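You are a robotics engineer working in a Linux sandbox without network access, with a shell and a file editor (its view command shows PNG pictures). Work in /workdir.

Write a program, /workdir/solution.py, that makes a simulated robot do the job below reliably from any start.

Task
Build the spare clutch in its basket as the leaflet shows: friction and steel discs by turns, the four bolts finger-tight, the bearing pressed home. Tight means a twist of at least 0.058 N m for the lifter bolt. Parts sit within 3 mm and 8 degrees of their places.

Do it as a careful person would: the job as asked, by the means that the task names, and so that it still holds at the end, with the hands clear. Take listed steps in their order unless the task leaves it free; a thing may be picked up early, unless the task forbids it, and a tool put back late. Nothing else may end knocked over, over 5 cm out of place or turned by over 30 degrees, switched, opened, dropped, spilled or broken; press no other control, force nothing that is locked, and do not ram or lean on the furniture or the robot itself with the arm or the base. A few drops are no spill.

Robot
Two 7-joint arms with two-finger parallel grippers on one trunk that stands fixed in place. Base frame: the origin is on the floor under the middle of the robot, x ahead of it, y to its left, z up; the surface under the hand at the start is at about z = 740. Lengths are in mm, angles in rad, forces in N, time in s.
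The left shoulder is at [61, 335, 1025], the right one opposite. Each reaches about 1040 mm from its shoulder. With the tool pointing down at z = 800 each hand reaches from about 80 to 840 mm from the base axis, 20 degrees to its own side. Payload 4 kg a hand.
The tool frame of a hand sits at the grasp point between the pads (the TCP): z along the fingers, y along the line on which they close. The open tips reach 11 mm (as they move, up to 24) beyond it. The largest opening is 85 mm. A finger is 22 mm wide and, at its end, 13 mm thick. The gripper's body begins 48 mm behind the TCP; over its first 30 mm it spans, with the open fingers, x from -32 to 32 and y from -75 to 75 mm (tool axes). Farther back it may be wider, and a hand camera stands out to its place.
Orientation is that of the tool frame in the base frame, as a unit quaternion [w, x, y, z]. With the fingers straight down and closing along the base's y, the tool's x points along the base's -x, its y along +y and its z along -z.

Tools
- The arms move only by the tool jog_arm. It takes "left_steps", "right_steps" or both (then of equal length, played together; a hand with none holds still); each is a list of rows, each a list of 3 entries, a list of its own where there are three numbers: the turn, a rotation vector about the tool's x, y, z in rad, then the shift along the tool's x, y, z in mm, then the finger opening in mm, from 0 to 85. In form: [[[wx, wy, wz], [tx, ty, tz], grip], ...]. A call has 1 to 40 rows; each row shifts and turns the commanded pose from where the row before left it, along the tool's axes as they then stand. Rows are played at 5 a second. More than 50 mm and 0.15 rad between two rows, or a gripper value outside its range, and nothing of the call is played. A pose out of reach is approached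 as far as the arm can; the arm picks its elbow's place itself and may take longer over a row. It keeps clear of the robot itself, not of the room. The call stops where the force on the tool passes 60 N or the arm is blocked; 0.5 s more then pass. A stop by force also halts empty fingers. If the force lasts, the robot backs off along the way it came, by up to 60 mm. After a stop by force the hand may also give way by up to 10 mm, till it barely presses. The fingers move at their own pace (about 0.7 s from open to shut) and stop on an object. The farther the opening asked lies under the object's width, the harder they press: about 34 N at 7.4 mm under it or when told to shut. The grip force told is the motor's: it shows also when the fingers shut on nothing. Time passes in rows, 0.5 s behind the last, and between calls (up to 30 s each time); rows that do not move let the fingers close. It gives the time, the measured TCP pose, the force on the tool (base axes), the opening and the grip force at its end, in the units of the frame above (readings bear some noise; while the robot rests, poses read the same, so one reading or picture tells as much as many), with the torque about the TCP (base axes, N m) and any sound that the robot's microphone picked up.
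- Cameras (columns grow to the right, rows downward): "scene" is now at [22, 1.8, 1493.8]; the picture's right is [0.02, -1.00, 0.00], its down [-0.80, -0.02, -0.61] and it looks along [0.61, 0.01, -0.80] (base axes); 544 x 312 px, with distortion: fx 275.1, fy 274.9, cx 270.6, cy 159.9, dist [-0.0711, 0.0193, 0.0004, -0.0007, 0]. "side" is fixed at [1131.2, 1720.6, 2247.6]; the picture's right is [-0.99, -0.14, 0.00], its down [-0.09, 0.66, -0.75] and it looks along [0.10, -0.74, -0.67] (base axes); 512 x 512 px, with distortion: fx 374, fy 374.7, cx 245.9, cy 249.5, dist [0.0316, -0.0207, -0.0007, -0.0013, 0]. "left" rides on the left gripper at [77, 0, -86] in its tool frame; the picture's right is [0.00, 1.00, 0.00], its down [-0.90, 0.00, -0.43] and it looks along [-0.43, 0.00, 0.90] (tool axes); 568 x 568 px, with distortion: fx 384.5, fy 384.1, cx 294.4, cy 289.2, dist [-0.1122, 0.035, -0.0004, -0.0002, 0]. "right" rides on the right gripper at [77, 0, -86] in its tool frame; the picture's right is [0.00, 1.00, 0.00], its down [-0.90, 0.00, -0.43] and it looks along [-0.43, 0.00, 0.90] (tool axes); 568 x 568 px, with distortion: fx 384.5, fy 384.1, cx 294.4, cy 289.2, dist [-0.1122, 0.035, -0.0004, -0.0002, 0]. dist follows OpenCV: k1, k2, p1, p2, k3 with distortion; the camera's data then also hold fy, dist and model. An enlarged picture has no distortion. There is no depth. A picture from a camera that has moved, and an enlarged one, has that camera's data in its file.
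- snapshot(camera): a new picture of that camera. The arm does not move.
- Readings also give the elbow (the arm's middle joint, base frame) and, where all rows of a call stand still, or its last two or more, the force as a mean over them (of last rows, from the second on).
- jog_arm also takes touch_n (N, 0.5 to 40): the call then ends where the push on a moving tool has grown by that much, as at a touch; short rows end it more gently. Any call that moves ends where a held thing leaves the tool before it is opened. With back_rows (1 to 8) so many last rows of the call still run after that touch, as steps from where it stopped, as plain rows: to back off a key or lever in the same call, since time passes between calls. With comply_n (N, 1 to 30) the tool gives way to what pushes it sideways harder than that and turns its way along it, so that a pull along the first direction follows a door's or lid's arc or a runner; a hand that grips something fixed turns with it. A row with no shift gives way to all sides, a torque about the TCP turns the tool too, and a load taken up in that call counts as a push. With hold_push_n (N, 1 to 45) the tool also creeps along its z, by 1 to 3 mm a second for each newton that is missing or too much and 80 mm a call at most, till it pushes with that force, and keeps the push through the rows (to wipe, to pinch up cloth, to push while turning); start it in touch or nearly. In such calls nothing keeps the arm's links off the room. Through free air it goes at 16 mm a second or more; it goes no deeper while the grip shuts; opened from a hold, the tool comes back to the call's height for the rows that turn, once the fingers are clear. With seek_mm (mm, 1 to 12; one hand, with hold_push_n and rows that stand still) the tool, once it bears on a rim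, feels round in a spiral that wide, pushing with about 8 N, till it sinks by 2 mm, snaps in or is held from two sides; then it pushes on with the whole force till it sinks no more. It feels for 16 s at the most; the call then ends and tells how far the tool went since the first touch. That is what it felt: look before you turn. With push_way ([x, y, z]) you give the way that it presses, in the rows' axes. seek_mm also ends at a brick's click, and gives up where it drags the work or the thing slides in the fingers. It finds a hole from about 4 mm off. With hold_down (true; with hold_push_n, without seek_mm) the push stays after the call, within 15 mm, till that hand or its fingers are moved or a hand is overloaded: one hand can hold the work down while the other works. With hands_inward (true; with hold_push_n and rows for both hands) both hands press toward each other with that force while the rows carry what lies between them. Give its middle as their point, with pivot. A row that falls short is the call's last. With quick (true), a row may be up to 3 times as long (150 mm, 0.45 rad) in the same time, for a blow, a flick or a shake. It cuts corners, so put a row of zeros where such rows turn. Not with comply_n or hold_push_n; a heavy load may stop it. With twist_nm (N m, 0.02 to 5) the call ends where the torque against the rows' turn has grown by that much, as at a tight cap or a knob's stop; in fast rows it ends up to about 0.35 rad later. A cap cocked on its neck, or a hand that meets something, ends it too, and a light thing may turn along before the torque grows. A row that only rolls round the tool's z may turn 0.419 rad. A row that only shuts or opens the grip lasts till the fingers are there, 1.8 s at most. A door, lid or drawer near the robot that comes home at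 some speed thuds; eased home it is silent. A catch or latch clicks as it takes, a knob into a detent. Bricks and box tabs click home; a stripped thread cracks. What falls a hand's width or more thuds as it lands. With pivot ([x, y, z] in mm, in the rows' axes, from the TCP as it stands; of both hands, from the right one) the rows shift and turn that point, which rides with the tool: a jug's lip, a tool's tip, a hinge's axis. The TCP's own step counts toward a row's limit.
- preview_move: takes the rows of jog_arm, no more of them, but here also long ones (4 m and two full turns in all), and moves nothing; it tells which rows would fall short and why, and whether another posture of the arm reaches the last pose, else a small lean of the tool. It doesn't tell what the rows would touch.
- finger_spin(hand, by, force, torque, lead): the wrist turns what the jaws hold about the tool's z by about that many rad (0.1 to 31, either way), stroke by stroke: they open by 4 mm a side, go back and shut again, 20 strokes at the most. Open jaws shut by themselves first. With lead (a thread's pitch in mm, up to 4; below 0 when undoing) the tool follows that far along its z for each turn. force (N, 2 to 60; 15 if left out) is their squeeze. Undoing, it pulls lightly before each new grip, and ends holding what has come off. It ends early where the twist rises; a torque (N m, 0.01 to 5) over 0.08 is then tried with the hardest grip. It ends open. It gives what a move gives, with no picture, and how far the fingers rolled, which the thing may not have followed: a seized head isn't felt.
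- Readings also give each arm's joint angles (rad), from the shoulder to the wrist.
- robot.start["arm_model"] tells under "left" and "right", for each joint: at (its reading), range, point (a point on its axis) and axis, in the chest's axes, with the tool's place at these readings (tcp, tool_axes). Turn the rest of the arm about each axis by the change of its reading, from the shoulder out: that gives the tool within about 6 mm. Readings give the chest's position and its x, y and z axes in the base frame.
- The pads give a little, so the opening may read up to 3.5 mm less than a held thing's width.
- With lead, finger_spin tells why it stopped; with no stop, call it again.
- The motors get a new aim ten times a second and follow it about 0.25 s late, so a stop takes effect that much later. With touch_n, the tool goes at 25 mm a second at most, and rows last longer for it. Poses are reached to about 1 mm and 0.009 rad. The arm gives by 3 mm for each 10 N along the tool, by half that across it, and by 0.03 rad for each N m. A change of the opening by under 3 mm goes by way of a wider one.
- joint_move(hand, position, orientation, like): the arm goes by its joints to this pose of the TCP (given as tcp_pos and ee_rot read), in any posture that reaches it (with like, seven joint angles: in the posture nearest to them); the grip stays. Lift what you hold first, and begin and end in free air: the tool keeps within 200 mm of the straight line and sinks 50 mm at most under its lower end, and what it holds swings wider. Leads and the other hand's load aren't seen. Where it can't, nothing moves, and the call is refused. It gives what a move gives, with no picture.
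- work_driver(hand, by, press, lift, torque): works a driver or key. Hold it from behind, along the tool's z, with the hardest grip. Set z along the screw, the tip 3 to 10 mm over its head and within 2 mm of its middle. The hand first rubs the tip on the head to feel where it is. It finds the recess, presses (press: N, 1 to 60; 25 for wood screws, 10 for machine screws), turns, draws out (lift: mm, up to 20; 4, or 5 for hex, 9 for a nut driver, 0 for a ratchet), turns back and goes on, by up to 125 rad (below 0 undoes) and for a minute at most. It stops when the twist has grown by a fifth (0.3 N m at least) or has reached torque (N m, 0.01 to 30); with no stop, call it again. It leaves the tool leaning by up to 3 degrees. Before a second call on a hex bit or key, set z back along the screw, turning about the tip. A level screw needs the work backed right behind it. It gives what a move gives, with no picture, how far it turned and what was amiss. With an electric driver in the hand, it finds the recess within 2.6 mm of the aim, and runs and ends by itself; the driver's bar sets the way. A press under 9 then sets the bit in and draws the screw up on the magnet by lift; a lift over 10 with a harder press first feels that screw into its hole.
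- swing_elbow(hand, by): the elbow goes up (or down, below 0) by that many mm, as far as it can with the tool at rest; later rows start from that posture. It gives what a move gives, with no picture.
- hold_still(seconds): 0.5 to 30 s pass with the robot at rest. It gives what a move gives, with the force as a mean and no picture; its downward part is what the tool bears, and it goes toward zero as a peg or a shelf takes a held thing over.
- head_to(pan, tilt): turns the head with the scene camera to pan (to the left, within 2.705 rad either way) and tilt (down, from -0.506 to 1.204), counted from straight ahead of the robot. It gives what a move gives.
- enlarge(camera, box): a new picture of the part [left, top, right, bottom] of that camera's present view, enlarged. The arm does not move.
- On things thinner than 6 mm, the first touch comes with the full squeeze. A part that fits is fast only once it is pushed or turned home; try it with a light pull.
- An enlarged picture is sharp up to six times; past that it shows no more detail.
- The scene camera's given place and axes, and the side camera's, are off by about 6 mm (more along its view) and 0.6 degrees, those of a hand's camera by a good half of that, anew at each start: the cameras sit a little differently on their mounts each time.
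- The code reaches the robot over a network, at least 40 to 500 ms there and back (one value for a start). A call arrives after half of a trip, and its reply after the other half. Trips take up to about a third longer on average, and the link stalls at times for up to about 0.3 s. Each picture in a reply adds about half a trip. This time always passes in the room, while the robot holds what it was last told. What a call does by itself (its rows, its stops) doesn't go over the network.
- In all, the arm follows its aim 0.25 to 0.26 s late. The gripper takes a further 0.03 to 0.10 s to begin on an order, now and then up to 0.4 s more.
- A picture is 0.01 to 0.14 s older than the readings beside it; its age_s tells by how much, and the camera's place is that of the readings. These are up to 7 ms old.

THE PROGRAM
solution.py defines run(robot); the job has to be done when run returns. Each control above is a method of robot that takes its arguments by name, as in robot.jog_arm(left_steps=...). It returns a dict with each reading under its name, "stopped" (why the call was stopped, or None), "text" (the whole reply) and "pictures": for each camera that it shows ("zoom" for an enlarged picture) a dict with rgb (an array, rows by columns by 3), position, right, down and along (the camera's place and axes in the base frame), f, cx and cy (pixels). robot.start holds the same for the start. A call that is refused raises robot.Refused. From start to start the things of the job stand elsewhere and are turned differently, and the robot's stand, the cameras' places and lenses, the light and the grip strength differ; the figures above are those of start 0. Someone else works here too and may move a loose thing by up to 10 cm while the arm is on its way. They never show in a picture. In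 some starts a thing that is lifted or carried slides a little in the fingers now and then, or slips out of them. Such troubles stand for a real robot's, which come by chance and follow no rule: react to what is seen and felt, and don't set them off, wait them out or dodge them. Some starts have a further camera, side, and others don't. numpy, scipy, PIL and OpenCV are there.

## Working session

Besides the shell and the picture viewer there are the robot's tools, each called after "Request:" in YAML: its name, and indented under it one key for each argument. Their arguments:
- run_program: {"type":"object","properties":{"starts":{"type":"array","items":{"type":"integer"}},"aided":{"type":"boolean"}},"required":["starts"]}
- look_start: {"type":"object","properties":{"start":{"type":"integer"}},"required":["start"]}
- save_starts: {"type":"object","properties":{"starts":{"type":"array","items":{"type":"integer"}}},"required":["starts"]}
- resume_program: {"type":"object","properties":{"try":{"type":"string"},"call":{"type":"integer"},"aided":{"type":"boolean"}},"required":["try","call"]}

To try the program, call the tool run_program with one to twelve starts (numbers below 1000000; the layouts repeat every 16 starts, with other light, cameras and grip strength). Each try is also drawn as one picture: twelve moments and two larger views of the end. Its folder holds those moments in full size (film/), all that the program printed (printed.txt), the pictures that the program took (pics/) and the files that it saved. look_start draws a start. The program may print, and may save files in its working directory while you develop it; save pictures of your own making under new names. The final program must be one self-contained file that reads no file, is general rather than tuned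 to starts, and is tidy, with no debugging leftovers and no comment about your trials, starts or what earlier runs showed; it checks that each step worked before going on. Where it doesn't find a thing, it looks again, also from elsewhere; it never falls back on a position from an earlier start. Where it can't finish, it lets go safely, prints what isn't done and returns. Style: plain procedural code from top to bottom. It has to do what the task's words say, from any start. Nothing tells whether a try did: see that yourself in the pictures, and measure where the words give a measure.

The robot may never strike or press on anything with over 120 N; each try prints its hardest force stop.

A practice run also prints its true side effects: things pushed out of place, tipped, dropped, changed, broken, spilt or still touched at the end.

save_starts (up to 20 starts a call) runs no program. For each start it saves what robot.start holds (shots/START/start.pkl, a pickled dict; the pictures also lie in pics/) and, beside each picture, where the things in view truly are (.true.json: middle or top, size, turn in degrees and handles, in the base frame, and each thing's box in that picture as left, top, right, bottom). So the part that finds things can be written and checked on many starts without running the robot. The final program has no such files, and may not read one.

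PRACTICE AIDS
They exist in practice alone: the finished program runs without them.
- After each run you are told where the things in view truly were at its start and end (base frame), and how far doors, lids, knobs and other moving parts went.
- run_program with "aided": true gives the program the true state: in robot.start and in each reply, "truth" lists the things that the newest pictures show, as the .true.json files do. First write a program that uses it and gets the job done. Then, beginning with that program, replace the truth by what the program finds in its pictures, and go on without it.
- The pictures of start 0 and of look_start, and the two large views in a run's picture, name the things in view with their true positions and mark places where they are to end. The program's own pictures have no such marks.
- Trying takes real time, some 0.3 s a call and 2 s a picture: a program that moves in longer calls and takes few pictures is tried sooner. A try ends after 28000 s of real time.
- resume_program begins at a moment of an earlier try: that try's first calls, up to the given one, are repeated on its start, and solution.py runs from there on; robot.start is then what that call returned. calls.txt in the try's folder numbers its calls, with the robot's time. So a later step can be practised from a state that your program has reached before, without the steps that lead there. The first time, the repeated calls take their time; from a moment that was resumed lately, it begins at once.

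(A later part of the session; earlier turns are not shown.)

```bash
cd /workdir; sed -n 476,596p runs/023_start64/log.txt | grep -v likeness | cut -c1-200
```

```text
DROP BOLT mid (507.4 -308.5 890.9 h166 l0.3)
PRINT Trying again: dropped by the harness.
    277 824 hold_still r (507.4 -308.5 890.9 h166 l0.3) w0.0/31 F[ 0 -1  0]   
    278 826 jog r (507.4 -308.5 890.9 h166 l0.3) w24.0/0 F[0 0 0]   
    279 828 jm r (511.6 -310.8 1035.6 h150 l0.2) w24.0/0 F[0 0 0] e[-0.1  0.2  0.2]   
    280 pic v079
  notice -> BOL(423.7 -396.7 740.3 h31.4 l0.0)0.99 BOL(507.8 -309.4 743.6 h90.5 l75.6)0.95 BOL(581.2 -274.3 740.3 h1.0 l0.0)1.03 | 9 hints 
    281 834 jm r (558.3 -260.5 893.7 h150 l0.2) w24.0/0 F[0 0 0] e[0.  0.5 0.1]   
    282 pic v080
  notice -> BOL(581.4 -274.6 740.3 h4.4 l0.0)1.08 BOL(508.0 -309.4 742.4 h124.3 l74.4)0.94 | 9 hints 
    283 844 jm r (588.3 -285.8 866.9 h-60 l10.1) w24.0/0 F[0 0 1] e[ 0.2  0.3 -0.2]   
    284 pic v081
  closer -> BOLT (581.4 -274.3 740.0 h5.6 l0.0) 0.75 T[[-0.6  0.7] z[740.0, 761.0] y125.0 t0]
  find -> BOLT (581.4 -274.3 740.0 h5.6 l0.0) T[[-0.6  0.7] z[740.0, 761.0] y125.0 t0]
  choose_grip -> right w10 c0.0 (581.4 -274.2 777.8 h-54 l0.0)
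    285 850 jm r (581.8 -273.9 822.7 h-55 l0.0) w24.0/0 F[0 0 0] e[ 0.4  0.3 -0.1]   
    286 pic v082
  best_turn -> BOLT (581.6 -274.4 740.0 h6.7 l0.1) 0.74 T[[-0.4  0.6] z[740.0, 761.0] y125.0 t0]
  choose_grip -> right w10 c0.0 (581.6 -274.4 777.8 h-53 l0.1)
    287 853 jm r (581.7 -274.0 822.7 h-53 l0.0) w24.0/0 F[0 1 0] e[ 0.1  0.4 -0.1]   
    288 855 jog r (580.9 -274.1 783.0 h-53 l0.0) w24.0/0 F[0 1 0]   
    289 857 jog r (581.2 -273.9 777.9 h-53 l0.0) w24.0/0 F[ 1  0 -1]   
    290 859 jog r (581.3 -273.9 778.1 h-53 l0.0) w9.9/39 F[0 0 0]   
  pick -> right
    291 862 jog r (582.0 -274.6 834.4 h-53 l0.1) w9.9/39 F[0 0 0]   
    292 864 jm r (548.1 -115.9 887.1 h-53 l0.0) w9.9/39 F[0 1 0] e[-0.1  0.3 -0.2]   
    293 866 jm r (515.2 41.9 890.5 h-44 l0.3) w9.9/39 F[1 0 0] e[ 0.4 -0.  -0.3]   
    294 pic v083
  check_hold (515.5 41.4 852.4 h-43.7 l0.3)
  check_hold -> (516.1 41.3 852.5 h-43.7 l0.7) [-0.3  0.4 -0.1 -0.2 -0.8  0. ]0.69 [-0.3  0.3 -0.3 -0.2 -0.6 -0.1]0.54 [-0.2 -0.  -0.3 -0.  -0.2  0. ]0.37 T[[0.  0.4] z[853.0, 874.0] y138.0 t0]
  refine -> LIFTER (534.7 22.7 815.1 h0.4 l0.0) from (534.7 22.8 815.0 h1.2 l0.0) 0.21 T[[1.7 1.7] z[814.0, 823.0] y-63.0 t0]
  line_up -> (514.6 41.7 854.8 h-44 l0.8)
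    295 868 jm r (514.3 41.8 866.7 h-44 l0.6) w9.9/39 F[0 0 0] e[-0.3  0.  -0.6]   
    296 870 jog r (515.5 41.8 862.0 h-44 l0.7) w9.9/39 F[1 0 1] STOP stopped in row 9 (right hand): the force on the tool changed by as much as was asked  
    297 886 jog r (510.8 37.3 854.4 h-45 l0.1) w9.9/39 F[ 1 -1  0] STOP stopped in row 3 (right hand): it sank and bears again, or is held from two sides  
    EXTRA {'left_mean force': [0.07, 0.01, -0.02], 'right_mean force': [0.08, -1.3, 7.54], "right joints allow a turn about the tool's z of": [5.411, -1.92], 'the right tool went since the first touch
    298 888 jog r (510.2 37.8 854.6 h-45 l0.2) w18.1/0 F[-1  0  0]   
    299 889 jog r (510.3 37.4 874.5 h-45 l0.2) w18.1/0 F[1 0 0]   
    300 891 jm r (531.3 25.2 921.2 h-45 l9.8) w18.1/0 F[ 1 -1  0] e[ 0.1 -0.3  0.5]   
    301 pic v084
  refine -> LIFTER (534.4 23.1 815.0 h2.3 l0.0) from (534.7 22.8 815.0 h1.2 l0.0) 0.23 T[[0.4 4.1] z[814.0, 823.0] y-47.0 t0]
  best_turn -> BOLT (514.9 41.4 816.8 h13.1 l0.3) 0.13 T[[2.9 6.4] z[817.0, 839.0] y135.0 t0]
    302 900 jm r (493.6 47.1 920.4 h165 l10.2) w18.1/0 F[0 0 0] e[ 0.3 -0.3 -0.3]   
    303 pic v085
  refine -> LIFTER (535.0 22.8 815.0 h1.7 l0.0) from (534.7 22.8 815.0 h1.2 l0.0) 0.22 T[[1.  3.8] z[814.0, 823.0] y-47.0 t0]
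  best_turn -> BOLT (515.2 41.4 816.8 h0.3 l0.2) 0.11 T[[3.2 6.4] z[817.0, 839.0] y135.0 t0]
  seated -> None
    304 903 jm r (507.0 28.3 926.9 h165 l0.3) w18.1/0 F[0 0 0] e[-0.4  0.1  0.1]   
    305 pic v086
    306 913 jm r (537.2 18.6 930.1 h-45 l10.0) w18.1/0 F[0 0 0] e[0.2 0.3 0.6]   
    307 pic v087
  hunt -> BOLT (511.7 36.2 817.1 h16.1 l0.8) 0.71 T[[-0.3  1.4] z[817.0, 839.0] y135.0 t0]
  choose_grip -> right w10 c-8.8 (507.7 20.9 848.0 h76 l72.3)
    308 945 jm r (507.5 21.0 892.7 h76 l72.2) w18.1/0 F[ 0 -1  0] e[-0.2  0.1 -0.3]   
    309 946 jog r (507.4 21.1 892.9 h76 l72.2) w24.3/0 F[0 0 0]   
    310 pic v088
  best_turn -> BOLT (511.8 36.2 817.4 h10.1 l0.8) 0.63 T[[-0.3  1.4] z[817.0, 839.0] y135.0 t0]
  choose_grip -> right w10 c-8.8 (506.0 21.3 848.3 h71 l72.5)
    311 950 jm r (506.3 21.4 892.4 h70 l72.5) w24.3/0 F[0 1 0] e[ 0.3  0.  -0.6] DQ0.19   
    312 952 jog r (506.3 20.9 853.5 h70 l72.6) w24.3/0 F[0 1 0]   
    313 954 jog r (506.4 21.3 848.3 h70 l72.5) w24.3/0 F[ 0 -1  0]   
    314 956 jog r (506.4 21.4 848.3 h70 l72.5) w10.1/38 F[-1  0  0]   
  pick -> right
    315 958 jog r (506.7 21.1 884.1 h70 l72.4) w10.1/38 F[ 0  0 -4]   
    316 960 jm r (511.6 26.3 882.8 h76 l72.9) w10.1/39 F[ 0  0 -4] e[ 0.2  0.4 -0.7]   
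    317 pic v089
  check_hold (515.3 41.9 852.1 h76.1 l0.2)
  check_hold -> (516.0 44.4 852.5 h75.8 l13.6) [ 0.   0.1  0.1  0.  -0.2 -0. ]0.40 [ 0.   0.1  0.2  0.  -0.2  0.1]0.37 [  0.3   0.1  -3.4   0.4 -13.7  -0.3]0.53 T[[-0.6  1. ] z[852.0, 874.0] y136.0 t1
  refine -> LIFTER (534.5 22.8 814.8 h0.9 l0.0) from (534.7 22.8 815.0 h1.2 l0.0) 0.29 T[[-4.5 -4.2] z[848.0, 858.0] y-40.0 t1]
    318 964 jm r (513.3 30.9 886.4 h76 l59.2) w10.1/39 F[ 0  0 -4] e[ 0.5  0.1 -0.2]   
    319 pic v090
  check_hold (515.7 41.6 852.6 h76.4 l0.1)
  check_hold -> (515.3 41.7 852.5 h76.1 l0.6) [ 0.   0.1  0.  -0.1 -0.1  0.7]0.61 [ 0.   0.  -0.  -0.  -0.1  0.1]0.52 [ 0.  -0.   0.1 -0.  -0.1  0.1]0.49 T[[-0.6  1.7] z[851.0, 876.0] y137.0 t13]
  refine -> LIFTER (534.5 22.7 814.9 h2.1 l0.0) from (534.7 22.8 815.0 h1.2 l0.0) 0.19 T[[ 11.5 -42.3] z[836.0, 859.0] y64.0 t14]
  line_up -> (512.9 30.8 850.7 h77 l59.2)
    320 967 jm r (513.8 32.1 872.9 h77 l60.2) w10.1/39 F[-1 -2 13] e[0.9 1.3 9.7]   
    321 969 jog r (513.3 31.8 873.0 h77 l60.2) w10.1/39 F[ 1  1 -2] STOP stopped in row 4 (right hand): the force on the tool changed by as much as was asked  
    322 986 jog r (510.2 29.5 872.9 h77 l59.4) w10.1/38 F[ 1 -2  5]   
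    EXTRA {'left_mean force': [-0.03, -0.03, 0.01], 'right_mean force': [-0.25, -0.17, 4.07], "right joints allow a turn about the tool's z of": [4.189, -3.491], 'the right tool went since the first t
    323 987 jog r (508.0 32.5 886.5 h77 l59.1) w10.1/39 F[ 0  0 -5]   
    324 988 jm r (513.3 30.8 886.1 h77 l59.2) w10.1/39 F[ 0  1 -4] e[ 0.4  0.  -0.5]   
    325 pic v091
  check_hold (515.5 41.6 852.2 h76.1 l0.2)
  check_hold -> (515.5 41.4 852.3 h76.1 l7.3) [-0.1 -0.1 -0.1 -0.  -0.1 -0.1]0.45 [ 0.1 -0.1  0.  -0.  -0.2 -0.1]0.52 [-0.6  0.   2.9  0.2  7.3 -0.3]0.62 T[[-0.2  2.8] z[851.0, 875.0] y137.0 t11]
  refine -> LIFTER (534.5 23.1 815.1 h3.5 l0.0) from (534.7 22.8 815.0 h1.2 l0.0) 0.19 T[[  8.5 -41.9] z[838.0, 860.0] y59.0 t11]
    326 993 jm r (512.2 26.6 884.8 h77 l66.6) w10.1/39 F[ 0  0 -3] e[ 0.1 -0.2 -0.1]   
    327 pic v092
  check_hold (515.3 41.4 852.7 h76.2 l0.1)
  check_hold -> (515.5 41.8 852.3 h76.2 l0.1) [ 0.2 -0.1  0.6 -0.   0.1 -0. ]0.54 [ 0.1 -0.1  0.6 -0.   0.1 -0.1]0.53 [ 2.   0.  -1.6 -0.2  0.6  0.9]0.60 T[[-0.5  3.9] z[851.0, 875.0] y137.0 t9]
  refine -> LIFTER (534.6 22.8 814.9 h0.6 l0.0) from (534.7 22.8 815.0 h1.2 l0.0) 0.27 T[[  9.6 -41.2] z[841.0, 859.0] y59.0 t9]
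  line_up -> (511.9 26.3 849.3 h77 l66.7)
    328 996 jm r (512.9 27.4 870.8 h77 l67.7) w10.1/38 F[-1 -1 12] e[1.  1.1 8.9]   
    329 998 jog r (512.3 27.8 871.3 h77 l67.5) w10.1/38 F[ 1  1 -1] STOP stopped in row 4 (right hand): the force on the tool changed by as much as was asked  
    330 1000 jog r (511.6 26.5 885.7 h77 l66.7) w10.1/39 F[ 0  0 -4]   
    331 1001 jm r (511.9 26.7 885.4 h77 l66.7) w10.1/39 F[ 0  0 -3] e[-0.   0.4  0.1]   
    332 pic v093
  check_hold (515.2 42.0 852.9 h76.4 l0.1)
  check_hold -> (514.3 41.6 852.8 h76.2 l0.9) [ 0.3  0.5 -0.1 -0.   0.8  0.6]0.61 [ 0.2  0.5 -0.1 -0.   0.8  0.7]0.61 [ 0.2  0.5 -0.1 -0.1  0.9  0.6]0.58 T[[-0.5  2.7] z[852.0, 876.0] y137.0 t9]
  refine -> LIFTER (534.6 22.9 815.1 h-0.1 l0.0) from (534.7 22.8 815.0 h1.2 l0.0) 0.23 T[[  8.6 -40.1] z[840.0, 860.0] y57.0 t10]
  line_up -> (512.3 26.3 849.2 h77 l67.4)
    333 1003 jm r (513.4 27.8 870.6 h78 l68.6) w10.1/38 F[-2  0 11] e[0.1 1.5 8.8]   
    334 1005 jog r (513.5 26.9 870.6 h78 l68.6) w10.1/39 F[0 0 0] STOP stopped in row 4 (right hand): the force on the tool changed by as much as was asked  
    335 1022 jog r (510.6 25.7 870.5 h78 l67.9) w10.1/38 F[ 1 -3  5]   
    EXTRA {'left_mean force': [-0.03, -0.04, -0.03], 'right_mean force': [-0.16, -0.23, 4.12], "right joints allow a turn about the tool's z of": [4.363, -3.665], 'the right tool went since the first 
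    336 1023 jog r (508.8 28.1 884.4 h77 l67.4) w10.1/38 F[-1  0 -3]   
    337 1025 jm r (512.0 26.1 884.7 h77 l67.3) w10.1/39 F[ 0  1 -3] e[-0.4 -0.2 -0.5]   
    338 pic v094
  check_hold (514.7 41.3 852.3 h76.2 l0.2)
  check_hold -> (514.7 40.4 852.5 h76.3 l0.9) [-0.  -0.1 -0.6  0.   0.8 -0.2]0.59 [ 0.  -0.1 -0.6  0.   0.8 -0.2]0.57 [-0.1 -0.1 -0.6 -0.   0.9 -0.2]0.52 T[[-1.3  2.6] z[852.0, 876.0] y137.0 t10]
  refine -> LIFTER (534.8 22.8 815.2 h0.4 l0.0) from (534.7 22.8 815.0 h1.2 l0.0) 0.27 T[[  7.8 -39.2] z[840.0, 860.0] y55.0 t10]
  line_up -> (512.3 26.7 848.7 h77 l68.2)
    339 1027 jm r (512.2 28.5 870.2 h77 l69.2) w10.1/38 F[-2 -2 11] e[-0.1  0.9  8.9]   
    340 1028 jog r (512.2 28.7 870.5 h77 l69.0) w10.1/38 F[ 0 -1  0] STOP stopped in row 4 (right hand): the force on the tool changed by as much as was asked  
    341 1030 jog r (512.5 28.2 885.4 h77 l68.2) w10.1/39 F[ 0  0 -4]   
    342 1031 jm r (512.0 26.9 884.3 h77 l68.3) w10.1/39 F[ 1  0 -4] e[-0.3  0.2 -0.4]   
    343 pic v095
  check_hold (514.9 41.7 852.4 h76.0 l0.0)
  check_hold -> (514.4 41.4 852.3 h75.8 l0.3) [ 0.2  0.3 -0.3 -0.   0.2  0.3]0.66 [ 0.2  0.3 -0.3  0.   0.1  0.3]0.67 [ 0.1  0.2 -0.3 -0.   0.3  0.2]0.60 T[[-0.5  2.4] z[852.0, 875.0] y137.0 t8]
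  refine -> LIFTER (534.8 22.8 815.2 h0.1 l0.0) from (534.7 22.8 815.0 h1.2 l0.0) 0.29 T[[  5.8 -40.2] z[841.0, 860.0] y52.0 t8]
  line_up -> (512.7 27.0 848.8 h77 l68.3)
    344 1033 jm r (512.5 27.8 870.1 h78 l69.6) w10.1/39 F[-1 -1 12] e[0.7 0.8 8.8]   
```

```bash
cd /workdir; sed -n 395,476p runs/023_start64/log.txt | grep -v likeness | cut -c1-200
```

```text
    228 663 jog r (580.3 -94.6 834.9 h-75 l0.1) w10.1/39 F[0 1 0]   
    229 664 jm r (581.5 -94.7 859.1 h-75 l0.1) w10.1/39 F[ 0  0 -1] e[ 0.3  0.1 -0.1]   
    230 666 jm r (554.2 42.0 879.8 h-59 l0.2) w10.1/39 F[ 1 -1  1] e[0.6 0.3 0.3]   
    231 pic v068
  check_hold (554.0 42.6 841.0 h-58.7 l0.2)
  check_hold -> (553.5 40.7 838.7 h-57.7 l2.5) [ 0.2 -0.4  0.9 -0.1 -0.1 -0.1]0.51 [ 0.1 -0.1  0.5  0.1 -0.5  0. ]0.44 [-0.9 -0.6  2.4  2.4 -1.4 -1. ]0.78 T[[0.7 0.1] z[840.0, 862.0] y-178.0 t2]
  refine -> LIFTER (534.7 22.8 814.8 h1.2 l0.0) from (534.6 22.7 815.0 h1.2 l0.0) 0.81 T[[-0.3  1.8] z[814.0, 823.0] y-89.0 t0]
  line_up -> (553.2 42.0 857.9 h-60 l2.7)
    232 670 jm r (552.9 42.4 870.5 h-60 l2.8) w10.1/39 F[0 0 0] e[-0.3  0.4 -0. ]   
    233 673 jog r (553.1 42.7 862.1 h-60 l2.8) w10.1/38 F[1 0 2] STOP stopped in row 10 (right hand): the force on the tool changed by as much as was asked  
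    234 690 jog r (552.4 46.5 861.8 h-60 l2.5) w10.1/39 F[-2 -1  9]   
    EXTRA {'left_mean force': [0.01, 0.02, -0.07], 'right_mean force': [-0.31, -0.53, 7.85], "right joints allow a turn about the tool's z of": [5.061, -2.094], 'the right tool went since the first to
    235 692 jog r (552.3 46.4 861.8 h-60 l2.5) w18.1/0 F[0 0 0]   
    236 694 jm r (569.1 26.5 920.5 h-45 l9.8) w18.1/0 F[0 0 0] e[-0.3  0.2 -0.2]   
    237 pic v069
  refine -> LIFTER (534.8 23.1 815.0 h3.2 l0.0) from (534.7 22.8 815.0 h1.2 l0.0) 0.22 T[[1.8 3.1] z[814.0, 823.0] y-78.0 t0]
  best_turn -> BOLT (553.8 44.0 816.0 h-10.7 l0.4) 0.25 T[[ 0.8 -2.9] z[823.0, 844.0] y180.0 t0]
    238 704 jm r (531.1 48.4 920.6 h165 l9.9) w18.1/0 F[ 0  0 -1] e[-0.4  0.2 -0.1]   
    239 pic v070
  refine -> LIFTER (534.8 22.7 815.0 h2.3 l0.0) from (534.7 22.8 815.0 h1.2 l0.0) 0.23 T[[1.8 2.7] z[814.0, 823.0] y-78.0 t0]
  best_turn -> BOLT (554.1 43.4 816.2 h13.5 l1.2) 0.24 T[[ 1.2 -3.5] z[823.0, 844.0] y180.0 t0]
  seated -> None
    240 707 jm r (507.6 27.9 926.7 h165 l0.2) w18.1/0 F[0 0 0] e[ 0.2 -0.3 -0.1]   
    241 pic v071
    242 716 jm r (536.4 18.6 928.9 h-45 l10.0) w18.1/0 F[0 0 0] e[-0.6  0.3 -0.6]   
    243 pic v072
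  hunt -> BOLT (552.9 47.8 822.8 h0.8 l1.7) 0.69 T[[-0.3  1.1] z[823.0, 844.0] y180.0 t0]
  choose_grip -> right w10 c-8.8 (560.8 34.7 853.9 h-59 l71.3)
    244 743 jm r (560.8 34.8 899.0 h-59 l71.1) w18.1/0 F[1 0 0] e[-0.   0.1  0.1]   
    245 744 jog r (560.6 34.8 898.6 h-59 l71.1) w24.1/0 F[-1  0  0]   
    246 pic v073
  best_turn -> BOLT (553.0 47.8 821.9 h0.2 l1.0) 0.74 T[[-0.  1.] z[823.0, 844.0] y180.0 t0]
  choose_grip -> right w10 c-8.8 (561.1 34.3 852.9 h-60 l72.0)
    247 747 jm r (560.5 34.7 898.6 h-60 l71.9) w24.1/0 F[0 0 0] e[-0.6  0.4 -0.3]   
    248 750 jog r (560.6 34.3 857.7 h-60 l71.9) w24.1/0 F[ 1 -1  0]   
    249 752 jog r (560.7 34.5 853.1 h-60 l71.7) w24.1/0 F[ 0  0 -1]   
    250 754 jog r (561.0 34.5 853.6 h-60 l71.9) w9.9/39 F[0 0 3]   
  pick -> right
    251 755 jog r (560.6 34.4 868.8 h-60 l71.7) w9.9/38 F[ 0  0 -1]   
    252 756 jm r (562.4 28.0 872.7 h-59 l73.0) w9.9/38 F[ 0  0 -1] e[ 0.7 -0.6  0.6]   
    253 pic v074
  check_hold (554.1 41.7 841.3 h-58.9 l0.0)
  check_hold -> (553.6 42.2 841.1 h-58.9 l0.8) [-0.1 -0.2  0.3 -0.1  0.8 -0. ]0.77 [-0.1  0.  -0.1 -0.   1.4  0.2]0.55 [-0.   0.   0.   0.1  0.7  0.1]0.50 T[[-0.3  1.1] z[842.0, 864.0] y-179.0 t0]
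  refine -> LIFTER (534.7 22.8 815.0 h1.2 l0.0) from (534.7 22.8 815.0 h1.2 l0.0) 0.27 T[[1.7 2.8] z[814.0, 823.0] y-78.0 t0]
  line_up -> (561.9 28.5 848.6 h-59 l72.2)
    254 759 jm r (562.4 28.8 860.3 h-59 l72.5) w9.9/39 F[0 0 0] e[ 0.5  0.3 -0.9]   
    255 762 jog r (562.3 28.9 853.5 h-59 l72.5) w9.9/38 F[ 0 -1  1] STOP stopped in row 10 (right hand): the force on the tool changed by as much as was asked  
    256 774 jog r (562.0 27.2 846.6 h-58 l73.3) w9.9/39 F[0 0 2] STOP stopped in row 3 (right hand): it sank and bears again, or is held from two sides  
    EXTRA {'left_mean force': [0.08, -0.09, 0.0], 'right_mean force': [-0.47, -0.55, 7.43], "right joints allow a turn about the tool's z of": [5.236, -0.873], 'the right tool went since the first tou
    257 775 jog r (561.9 27.2 846.4 h-58 l73.2) w18.2/0 F[-1 -2  0]   
    258 776 jog r (561.8 27.0 854.6 h-58 l73.2) w18.2/0 F[0 0 0]   
    259 778 jm r (568.7 37.8 912.6 h-58 l73.1) w18.2/0 F[1 0 0] e[ 0.1  0.1 -0.1]   
    260 782 jm r (575.1 48.7 920.9 h15 l9.8) w18.2/0 F[0 0 1] e[-0.2  0.5  0.2]   
    261 pic v075
  refine -> LIFTER (534.1 22.2 815.0 h0.4 l0.0) from (534.7 22.8 815.0 h1.2 l0.0) 0.26 T[[1.1 1.2] z[814.0, 823.0] y-63.0 t0]
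  best_turn -> BOLT (553.4 40.7 816.1 h1.7 l0.4) 0.69 T[[-0.6  0.8] z[816.0, 838.0] y-178.0 t0]
  seated -> BOLT (553.4 40.7 816.1 h1.7 l0.4) seat (553.4 42.3 816.7 h1.2 l0.0) in=True T[[-0.6  0.8] z[816.0, 838.0] y-178.0 t0]
RESULT BOLT ok 246 s
== call 261 t782 cpu174 install BOLT
    262 787 jm r (524.1 -445.6 893.2 h-45 l0.3) w18.2/0 F[0 0 0] e[ 0.1  0.1 -0.4]   
    263 pic v076
  notice -> BOL(423.3 -396.6 740.3 h33.5 l0.0)1.10 BOL(504.7 -426.7 740.3 h32.5 l0.0)1.07 | 9 hints 
    264 799 jm r (493.3 -419.7 867.0 h150 l10.2) w18.2/0 F[0 0 0] e[ 0.1  0.4 -0. ]   
    265 pic v077
  closer -> BOLT (504.7 -427.1 740.0 h34.8 l0.0) 0.73 T[[-1.3  0.9] z[740.0, 761.0] y153.0 t0]
  find -> BOLT (504.7 -427.1 740.0 h34.8 l0.0) T[[-1.3  0.9] z[740.0, 761.0] y153.0 t0]
  choose_grip -> right w10 c0.0 (504.7 -427.1 777.8 h155 l0.0)
    266 805 jm r (504.6 -427.1 822.8 h155 l0.1) w18.2/0 F[ 0 -1  0] e[-0.1  0.   0. ]   
    267 806 jog r (504.6 -427.1 822.7 h155 l0.1) w23.9/0 F[ 0 -1  0]   
    268 pic v078
  best_turn -> BOLT (504.7 -427.0 739.9 h33.3 l0.0) 0.74 T[[-1.3  1. ] z[740.0, 761.0] y153.0 t0]
  choose_grip -> right w10 c0.0 (504.7 -427.1 777.7 h153 l0.0)
    269 809 jm r (504.6 -427.0 822.7 h154 l0.2) w23.9/0 F[ 0 -1  0] e[-0.2  0.  -0.1]   
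    270 811 jog r (504.5 -427.1 782.4 h154 l0.2) w23.9/0 F[0 0 0]   
    271 813 jog r (504.9 -427.2 777.5 h154 l0.2) w23.9/0 F[ 0  0 -1]   
    272 815 jog r (505.1 -427.3 777.9 h154 l0.1) w10.1/39 F[0 0 1]   
  pick -> right
    273 818 jog r (504.4 -426.6 833.8 h154 l0.1) w10.1/39 F[ 0  0 -1]   
    274 819 jm r (507.3 -308.4 890.8 h166 l0.3) w10.1/39 F[1 0 0] e[-0.2  0.2  0.1]   
    275 821 jog r (507.4 -308.4 890.9 h166 l0.3) w19.8/0 F[0 0 0]  HEARD thud 
    276 822 jog r (507.4 -308.5 890.9 h166 l0.3) w0.0/32 F[0 0 0]   
DROP BOLT mid (507.4 -308.5 890.9 h166 l0.3)
```

```bash
cd /workdir; cat tools/dbg.py; for a in "65 250" "66 248" "72 270"; do set -- $a; echo "#### $1"; sed -n "$(($2-3)),$(($2+36))p" runs/023_start$1/log.txt | grep -v likeness | cut -c1-200; done
```

```text
import sys, glob, pickle, numpy as np, cv2, types
def load(extra=''):
    src=''.join(open(f).read() for f in sorted(glob.glob('/workdir/src/[1-8]*.py')))
    open('/workdir/out/cur.py','w').write(src+extra)
    sys.path.insert(0,'/workdir/out')
    import cur; cur.state.setdefault('mount',{}); return cur
def L(f): return pickle.load(open(f,'rb'))
def draw(m,view,items,zoom=1.0,text='',crop=None):
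    im=np.clip(view['image']-25,0,255).astype(np.uint8)[:,:,::-1]
    im=(im*(0.6+0.4*view['clear'][...,None])).astype(np.uint8)
    im=np.ascontiguousarray(cv2.resize(im,None,fx=zoom,fy=zoom,interpolation=cv2.INTER_CUBIC))
    allp=[]
    for shape,pose in items:
        P,uv,n,sc=m.outline_in(view,shape,m.inverse(m.camera_of(view))@pose)
        allp.append(uv)
        for u in (uv+0.5)*zoom-0.5: cv2.circle(im,(int(u[0]*16),int(u[1]*16)),int(16*0.8),(0,255,0),-1,cv2.LINE_AA,4)
    if crop and allp and len(np.vstack(allp)):
        u=np.vstack(allp)*zoom; c=(u.min(0)+u.max(0))/2; r=(u.max(0)-u.min(0)).max()*0.62
        M=np.array([[crop/2/r,0,crop/2-c[0]*crop/2/r],[0,crop/2/r,crop/2-c[1]*crop/2/r]])
        im=cv2.warpAffine(im,M,(crop,crop),flags=cv2.INTER_AREA)
    cv2.putText(im,text,(3,14),0,0.45,(0,255,255),1)
    return im
def sheet(ims,name,cols=3,size=None):
    if size: ims=[cv2.resize(i,(size,size),interpolation=cv2.INTER_AREA) for i in ims]
    ims=list(ims)
    while len(ims)%cols: ims.append(np.zeros_like(ims[0]))
    cv2.imwrite('/workdir/out/'+name+'.png',np.vstack([np.hstack(ims[i:i+cols]) for i in range(0,len(ims),cols)]))
np.set_printoptions(precision=2,suppress=True,linewidth=170)

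def fit_dims(m,builder,dims,free,groups,reaches,shared=(),verbose=True):
    """groups: list of dict(views, place(x,view,shared)->in_camera, spread). dims dict; free names."""
    from scipy.spatial import cKDTree
    dims=dict(dims); X=[np.zeros(len(g['spread'])) for g in groups]; ns=len(shared); xs=np.zeros(ns); nd=len(free)
    N=nd+ns+sum(len(x) for x in X); d0=np.array([dims[k] for k in free])
    for reach in reaches:
        sh=builder(**dims); alt=[builder(**{**dims,k:dims[k]+0.25}) for k in free]
        rows=[];off=nd+ns; sup=[]
        for g,x in zip(groups,X):
            for v in g['views']:
                T=g['place'](x,v,xs); P,uv,n,sc=m.outline_in(v,sh,T)
                if len(P)<12: continue
                miss,w=m.nearest_edges(v,uv,n,max(reach*sc,2.0)); J=np.zeros((len(P),N))
                for k,a in enumerate(alt):
                    P2,uv2,n2,_=m.outline_in(v,a,T); d,i=cKDTree(np.c_[P2,n2**2,n2[:,0]*n2[:,1]]).query(np.c_[P,n**2,n[:,0]*n[:,1]])
                    J[:,k]=np.where(d<1.6,((uv2[i]-uv)*n).sum(1)/0.25,0); J[np.abs(J[:,k])<0.15*sc,k]=0
                for k in range(ns):
                    e=np.eye(ns)[k]*shared[k]*1e-3; J[:,nd+k]=((m.pixels(v,m.moved(g['place'](x,v,xs+e),P))-uv)*n).sum(1)/e[k]
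                for k in range(len(x)):
                    e=np.eye(len(x))[k]*g['spread'][k]*1e-3; J[:,off+k]=((m.pixels(v,m.moved(g['place'](x+e,v,xs),P))-uv)*n).sum(1)/e[k]
                tol=max(reach/2.5,0.8/sc)
                rows.append(np.c_[J/sc,miss/sc,w,np.full(len(w),tol)]); sup.append(np.mean(w*np.exp(-.25*(miss/sc/tol)**2)))
            off+=len(x)
        A=np.vstack(rows); J=A[:,:N]; miss,w,tol=A[:,N:].T
        sp=np.r_[np.full(nd,2.),shared,np.concatenate([g['spread'] for g in groups])]
        cur=np.r_[np.array([dims[k] for k in free])-d0,xs,np.concatenate(X)]
        step=np.zeros(N)
        for wd in (2,1,1,1):
            t=w/(1+((miss-J@step)/(wd*tol))**2)**2/(8*tol**2)
            H=J.T*t@J+np.diag(1/sp**2); step=np.linalg.solve(H,J.T*t@miss-cur/sp**2)
        for k,name in enumerate(free): dims[name]+=step[k]
        xs=xs+step[nd:nd+ns]; off=nd+ns
        for i,x in enumerate(X): X[i]=x+step[off:off+len(x)]; off+=len(x)
    sd=np.sqrt(np.diag(np.linalg.inv(H)))
    if verbose: print(' '.join('%s=%.2f(%.2f)'%(k,dims[k],s) for k,s in zip(free,sd)),'support',np.round(np.percentile(sup,[0,50,100]),2))
    return dims,X,xs,sd

def loads(m,f):
    K={k:getattr(m,k) for k in 'BASKET PLATE FRICTION STEEL CENTRE CORE SPRING LIFTER BOLT BEARING'.split()}
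    class U(pickle.Unpickler):
        def persistent_load(s,k): return K.get(k)
    return U(open(f,'rb')).load()
def loadv(m,f):
    """view from a dev pkl (+png); sets the state as it then was"""
    d=loads(m,f); p=dict(d['pic']); p['rgb']=cv2.imread(f[:-4]+'.png')[:,:,::-1]
    if 'state' in d: m.state.update(d['state'])
    else: m.state['mount']=dict(d['mount']); m.state['bench']=d['bench']; m.state['bias']={h:np.zeros(3) for h in m.HANDS}
    v=m.view_of(p,d['hand']); v['tool'],v['opening']=d['tool'],d['opening']; v['told']=m.shift(*m.state['bias'][d['hand']])@v['told']; m.mask_fingers(v)
    v['d']=d; v['f']=f
    return v
def V(m,run,n): return loadv(m,'/workdir/runs/%s/v%03d.pkl'%(run,n))
def baked(m,f):
    """view with the mount baked into told"""
    v=loadv(m,f); v['told']=m.camera_of(v); v['hand']=None; return v
def ps(m,P): return '(%.1f %.1f %.1f h%.1f l%.1f)'%(*P[:3,3],m.heading(P) if P[2,2]>0 else m.heading(P@m.DOWN),min(m.lean(P),180-m.lean(P)))
#### 65
    149 365 jm r (663.7 -252.1 882.4 h-46 l0.1) w17.6/28 F[0 0 0] e[-0.2  0.6  0.5]   
    150 366 jog r (663.7 -252.5 882.3 h-46 l0.2) w27.7/0 F[-1  0  0]  HEARD thud 
    151 367 jog r (663.7 -252.5 882.3 h-46 l0.2) w0.0/23 F[-1 -1  0]   
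DROP SPRING mid (663.7 -252.5 882.3 h-46 l0.2)
PRINT Trying again: dropped by the harness.
    152 369 hold_still r (663.7 -252.5 882.3 h-46 l0.2) w0.0/23 F[0 1 0]   
    153 370 jog r (663.7 -252.5 882.3 h-46 l0.2) w31.9/0 F[1 0 0]   
    154 372 jm r (659.3 -250.1 1035.8 h-30 l0.2) w31.9/0 F[1 0 1] e[-0.1 -0.1  0.4]   
    155 pic v048
  notice -> LIF(741.8 -256.7 740.3 h28.7 l0.0)1.10 SPR(663.5 -252.7 740.4 h0.3 l0.0)1.06 BOL(647.5 -158.4 740.4 h32.5 l0.0)1.02 BOL(723.1 -165.6 740.4 h24.1 l0.0)0.96 BOL(650.2 -377.6 740.4 h47.7 l0.0
    156 381 jm r (685.0 -265.6 906.6 h-30 l0.2) w31.9/0 F[1 0 0] e[-0.  -0.4  0.4]   
    157 pic v049
  notice -> LIF(741.8 -256.3 740.2 h28.6 l0.0)1.03 SPR(663.5 -252.4 740.3 h0.2 l0.1)1.00 BOL(647.6 -158.0 740.4 h30.2 l0.0)1.02 BOL(723.3 -165.1 740.4 h2.5 l0.0)0.76 | 13 hints 
    158 396 jm r (652.3 -252.5 876.8 h180 l10.0) w31.9/0 F[1 0 0] e[ 0.2 -0.1 -0.1]   
    159 pic v050
  closer -> SPRING (663.9 -252.8 739.9 h-1.8 l0.2) 0.63 T[[-0.1  0.2] z[740.0, 772.0] y-107.0 t0]
  find -> SPRING (663.9 -252.8 739.9 h-1.8 l0.2) T[[-0.1  0.2] z[740.0, 772.0] y-107.0 t0]
  choose_grip -> right w18 c0.0 (663.9 -252.7 785.8 h163 l0.2)
    160 400 jm r (664.2 -252.3 831.3 h163 l0.3) w31.9/0 F[ 0  1 -1] e[0.3 0.3 0.6]   
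    161 pic v051
  best_turn -> SPRING (664.0 -253.0 739.5 h-0.8 l0.4) 0.64 T[[-0.   0.1] z[740.0, 772.0] y-107.0 t0]
  choose_grip -> right w18 c0.0 (664.1 -252.8 785.4 h164 l0.4)
    162 402 jm r (664.0 -252.5 831.1 h164 l0.3) w31.9/0 F[0 0 0] e[-0.   0.3  0.4]   
    163 404 jog r (663.7 -252.9 790.5 h164 l0.4) w31.9/0 F[ 0 -1  0]   
    164 406 jog r (663.8 -252.7 785.6 h164 l0.4) w31.9/0 F[1 1 0]   
    165 407 jog r (663.8 -252.6 785.9 h164 l0.3) w18.3/27 F[0 0 0]   
  pick -> right
    166 409 jog r (663.5 -253.7 846.3 h164 l0.3) w18.3/27 F[0 0 0]   
    167 412 jm r (565.8 90.7 882.1 h150 l0.0) w18.3/28 F[0 0 0] e[-0.1  0.  -0.2]   
    168 pic v052
  check_hold (566.1 90.6 835.7 h150.0 l0.0)
  check_hold -> (565.2 91.0 835.3 h149.9 l1.8) [-0.1 -0.   0.4 -0.1 -1.8  0. ]0.71 T[[-0.3  0.8] z[836.0, 868.0] y-122.0 t0]
  refine -> CORE (585.0 70.9 784.1 h-0.5 l0.0) from (585.1 71.3 784.4 h-0.3 l0.0) 0.66 T[[0.  0.9] z[783.0, 807.0] y180.0 t0]
  line_up -> (565.4 90.5 834.7 h149 l1.8)
    169 414 jm r (565.1 90.9 870.1 h150 l1.7) w18.3/27 F[0 0 1] e[-0.3  0.4 -0.1]   
    170 419 jog r (566.4 90.2 833.2 h150 l1.6) w18.3/28 F[0 1 3]   
    171 420 jog r (566.3 90.1 830.9 h150 l1.7) w24.0/0 F[0 0 0]   
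    172 422 jog r (565.5 90.5 856.0 h150 l1.8) w24.0/0 F[0 0 0]   
    173 423 jm r (550.9 105.5 898.8 h135 l10.0) w24.0/0 F[0 0 0] e[ 0.5 -0.4  0.5]   
#### 66
    150 394 jm r (384.2 -210.5 881.8 h150 l0.1) w18.1/36 F[0 1 1] e[ 0.5 -0.2  0.1]   
    151 394 jog r (384.1 -210.6 881.6 h150 l0.1) w28.2/0 F[0 0 0]   
    152 396 jog r (384.1 -210.5 881.7 h150 l0.1) w0.0/34 F[0 0 1]   
DROP SPRING mid (384.1 -210.5 881.7 h150 l0.1)
PRINT Trying again: dropped by the harness.
    153 397 hold_still r (384.1 -210.6 881.6 h150 l0.1) w0.0/34 F[-1  0  1]   
    154 399 jog r (384.1 -210.6 881.6 h150 l0.1) w31.9/0 F[1 1 0]   
    155 401 jm r (387.9 -214.0 1035.6 h135 l0.2) w31.9/0 F[-1 -1  0] e[0.3 0.1 0.2]   
    156 pic v048
  notice -> SPR(383.5 -209.7 740.3 h0.6 l0.0)1.13 BOL(376.1 -291.7 740.3 h13.4 l0.0)0.96 BOL(460.2 -211.6 740.3 h-0.0 l0.0)1.04 BOL(546.4 -189.2 740.3 h26.5 l0.0)1.00 BOL(318.5 -176.3 740.3 h31.1 l0.0
    157 408 jm r (370.5 -188.4 905.6 h120 l0.1) w31.9/0 F[ 0  0 -1] e[-0.5 -0.3 -0.6]   
    158 pic v049
  notice -> SPR(383.8 -210.0 740.3 h1.5 l0.0)1.04 BOL(460.4 -211.7 740.3 h-0.4 l0.0)1.00 BOL(376.4 -291.3 740.3 h11.6 l0.0)0.98 | 12 hints 
    159 419 jm r (386.5 -221.6 876.7 h-75 l9.8) w31.9/0 F[0 0 1] e[-0.3 -0.6 -0.2]   
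    160 pic v050
  closer -> SPRING (383.1 -209.8 739.6 h9.0 l0.2) 0.61 T[[0.1 0.2] z[740.0, 772.0] y107.0 t0]
  find -> SPRING (383.1 -209.8 739.6 h9.0 l0.2) T[[0.1 0.2] z[740.0, 772.0] y107.0 t0]
  choose_grip -> right w18 c0.0 (383.1 -209.7 785.6 h-111 l0.2)
    161 423 jm r (383.1 -209.9 830.2 h-111 l0.1) w31.9/0 F[ 1  0 -1] e[ 0.  -0.2 -0.3]   
    162 pic v051
  best_turn -> SPRING (383.6 -209.8 739.4 h9.6 l0.3) 0.59 T[[0.6 0.2] z[740.0, 772.0] y107.0 t0]
  choose_grip -> right w18 c0.0 (383.7 -209.6 785.3 h-110 l0.3)
    163 424 jm r (383.1 -209.8 830.6 h-111 l0.1) w31.9/0 F[0 0 0] e[-0.5 -0.2  0.1]   
    164 427 jog r (383.6 -210.3 790.3 h-111 l0.1) w31.9/0 F[-1  0  0]   
    165 428 jog r (383.9 -210.2 785.9 h-111 l0.1) w31.9/0 F[ 1 -1  0]   
    166 430 jog r (383.7 -210.3 785.8 h-111 l0.1) w17.8/41 F[ 1 -1  1]   
  pick -> right
    167 432 jog r (382.9 -209.3 845.2 h-111 l0.1) w17.8/42 F[ 1 -1  0]   
    168 433 jm r (383.6 -209.4 870.2 h-111 l0.1) w17.8/42 F[0 0 0] e[-0.   0.2 -0.1]   
    169 436 jm r (416.2 87.2 882.5 h-45 l0.1) w17.8/42 F[ 0 -1  0] e[-0.2  0.3  0.2]   
    170 pic v052
  check_hold (415.8 87.7 836.1 h-45.2 l0.1)
  check_hold -> (416.3 86.8 835.7 h-45.1 l1.8) [-0.2 -0.3  0.4  0.1 -1.8 -0. ]0.75 T[[-1.  -0.9] z[836.0, 868.0] y173.0 t0]
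  refine -> CORE (434.3 69.1 784.2 h-0.5 l0.0) from (435.0 68.2 784.3 h-0.2 l0.0) 0.47 T[[-0.7 -0.9] z[783.0, 807.0] y-90.0 t0]
  line_up -> (416.2 87.7 834.7 h-45 l1.9)
    171 437 jm r (415.9 87.8 869.7 h-46 l1.8) w17.8/42 F[0 0 0] e[-0.3  0.1 -0.4]   
    172 443 jog r (415.5 88.0 832.9 h-46 l1.5) w17.8/42 F[ 1 -1  5]   
    173 444 jog r (415.4 88.0 832.9 h-46 l1.5) w23.5/0 F[0 0 0]   
    174 446 jog r (415.1 89.7 854.6 h-46 l1.9) w23.5/0 F[0 0 0]   
#### 72
    159 396 jm r (695.6 -186.9 882.4 h-59 l0.2) w17.7/40 F[0 1 0] e[-0.3  0.3  0.4]   
    160 397 jog r (695.8 -187.2 882.4 h-59 l0.3) w27.4/0 F[0 0 0]  HEARD thud 
    161 399 jog r (695.8 -187.2 882.4 h-59 l0.3) w0.0/32 F[0 1 0]   
DROP SPRING mid (695.8 -187.2 882.4 h-59 l0.3)
PRINT Trying again: dropped by the harness.
    162 400 hold_still r (695.8 -187.2 882.4 h-59 l0.3) w0.0/32 F[ 0 -1  0]   
    163 401 jog r (695.8 -187.2 882.4 h-59 l0.3) w32.0/0 F[0 0 0]   
    164 404 jm r (671.6 -276.8 1020.8 h-105 l20.3) w32.0/0 F[0 0 0] e[-0.2  0.   0.8]   
    165 pic v049
  notice -> BEA(767.7 -262.6 740.3 h-0.0 l0.0)1.14 BOL(607.5 -224.9 740.4 h1.8 l0.0)0.97 BOL(540.2 -274.5 740.4 h14.1 l0.0)0.95 BOL(751.4 -215.4 740.4 h33.1 l0.0)1.04 | 12 hints SPR(691 -196)0.72 BOL(
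    166 414 jm r (622.9 -406.2 906.2 h150 l0.2) w32.0/0 F[0 0 0] e[-0.5 -0.2 -0. ]   
    167 pic v050
  notice -> SPR(644.7 -419.4 740.3 h-0.1 l0.0)1.04 BOL(626.8 -375.6 740.4 h12.2 l0.0)0.99 | 12 hints 
    168 423 jm r (640.2 -410.9 877.2 h-60 l19.9) w32.0/0 F[1 0 0] e[0.4 0.1 0.1]   
    169 pic v051
  closer -> SPRING (644.2 -419.1 739.4 h-2.5 l0.1) 0.72 T[[0.2 0.9] z[740.0, 772.0] y-59.0 t0]
  find -> SPRING (644.2 -419.1 739.4 h-2.5 l0.1) T[[0.2 0.9] z[740.0, 772.0] y-59.0 t0]
  choose_grip -> right w18 c3.0 (641.9 -414.6 784.8 h-63 l12.0)
    170 427 jm r (642.1 -414.9 829.9 h-62 l12.1) w32.0/0 F[0 1 1] e[ 0.2 -0.3  0.1]   
    171 pic v052
  best_turn -> SPRING (644.4 -419.3 739.3 h-0.3 l0.1) 0.72 T[[0.4 0.8] z[740.0, 772.0] y-59.0 t0]
  choose_grip -> right w18 c0.0 (644.4 -419.2 785.3 h-90 l0.1)
    172 430 jm r (644.5 -419.5 829.5 h-90 l0.2) w32.0/0 F[0 0 1] e[ 0.1 -0.3 -0.3] DQ0.24   
    173 433 jog r (643.9 -419.9 789.9 h-90 l0.0) w32.0/0 F[0 0 0]   
    174 434 jog r (644.2 -419.1 785.4 h-90 l0.0) w32.0/0 F[ 0 -1  0]   
    175 436 jog r (644.3 -419.1 785.5 h-90 l0.2) w18.3/40 F[-1  1  0]   
  pick -> right
    176 438 jog r (644.2 -419.6 845.2 h-90 l0.2) w18.3/40 F[0 0 0]   
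    177 443 jm r (617.3 52.3 881.7 h-119 l0.0) w0.0/32 F[ 1  0 -1] e[ 0.4 -0.4 -0.4] STOP stopped (right hand): the held thing left the tool HEARD thud, thud 
  TROUBLE in travel the right arm was stopped on its way (stopped (right hand): the held thing left the tool; the commanded pose is now the measured one)
PRINT Trying again: the right arm was stopped on its way (stopped (right hand): the held thing left the tool; the commanded pose is now the measured one).
    178 444 hold_still r (617.3 52.3 881.8 h-119 l0.0) w0.0/32 F[-1  0  0]  HEARD thud 
    179 445 jog r (617.3 52.3 881.8 h-119 l0.0) w32.1/0 F[0 0 0]   
    180 450 jm r (632.2 36.6 898.9 h-45 l9.7) w32.1/0 F[-1  0  0] e[-0.4 -0.3  0.5]   
    181 pic v053
  refine -> CORE (634.4 71.3 784.1 h0.0 l0.0) from (635.7 72.0 784.4 h0.9 l0.0) 0.52 T[[-0.6  1.3] z[783.0, 807.0] y-90.0 t0]
  best_turn -> SPRING (615.2 51.7 787.9 h-0.0 l0.5) 0.21 T[[ -0.7 -37.3] z[787.0, 819.0] y-76.0 t0]
    182 459 jm r (578.8 62.6 893.3 h165 l0.2) w32.1/0 F[0 0 0] e[0.5 0.6 0.2]   
    183 pic v054
```

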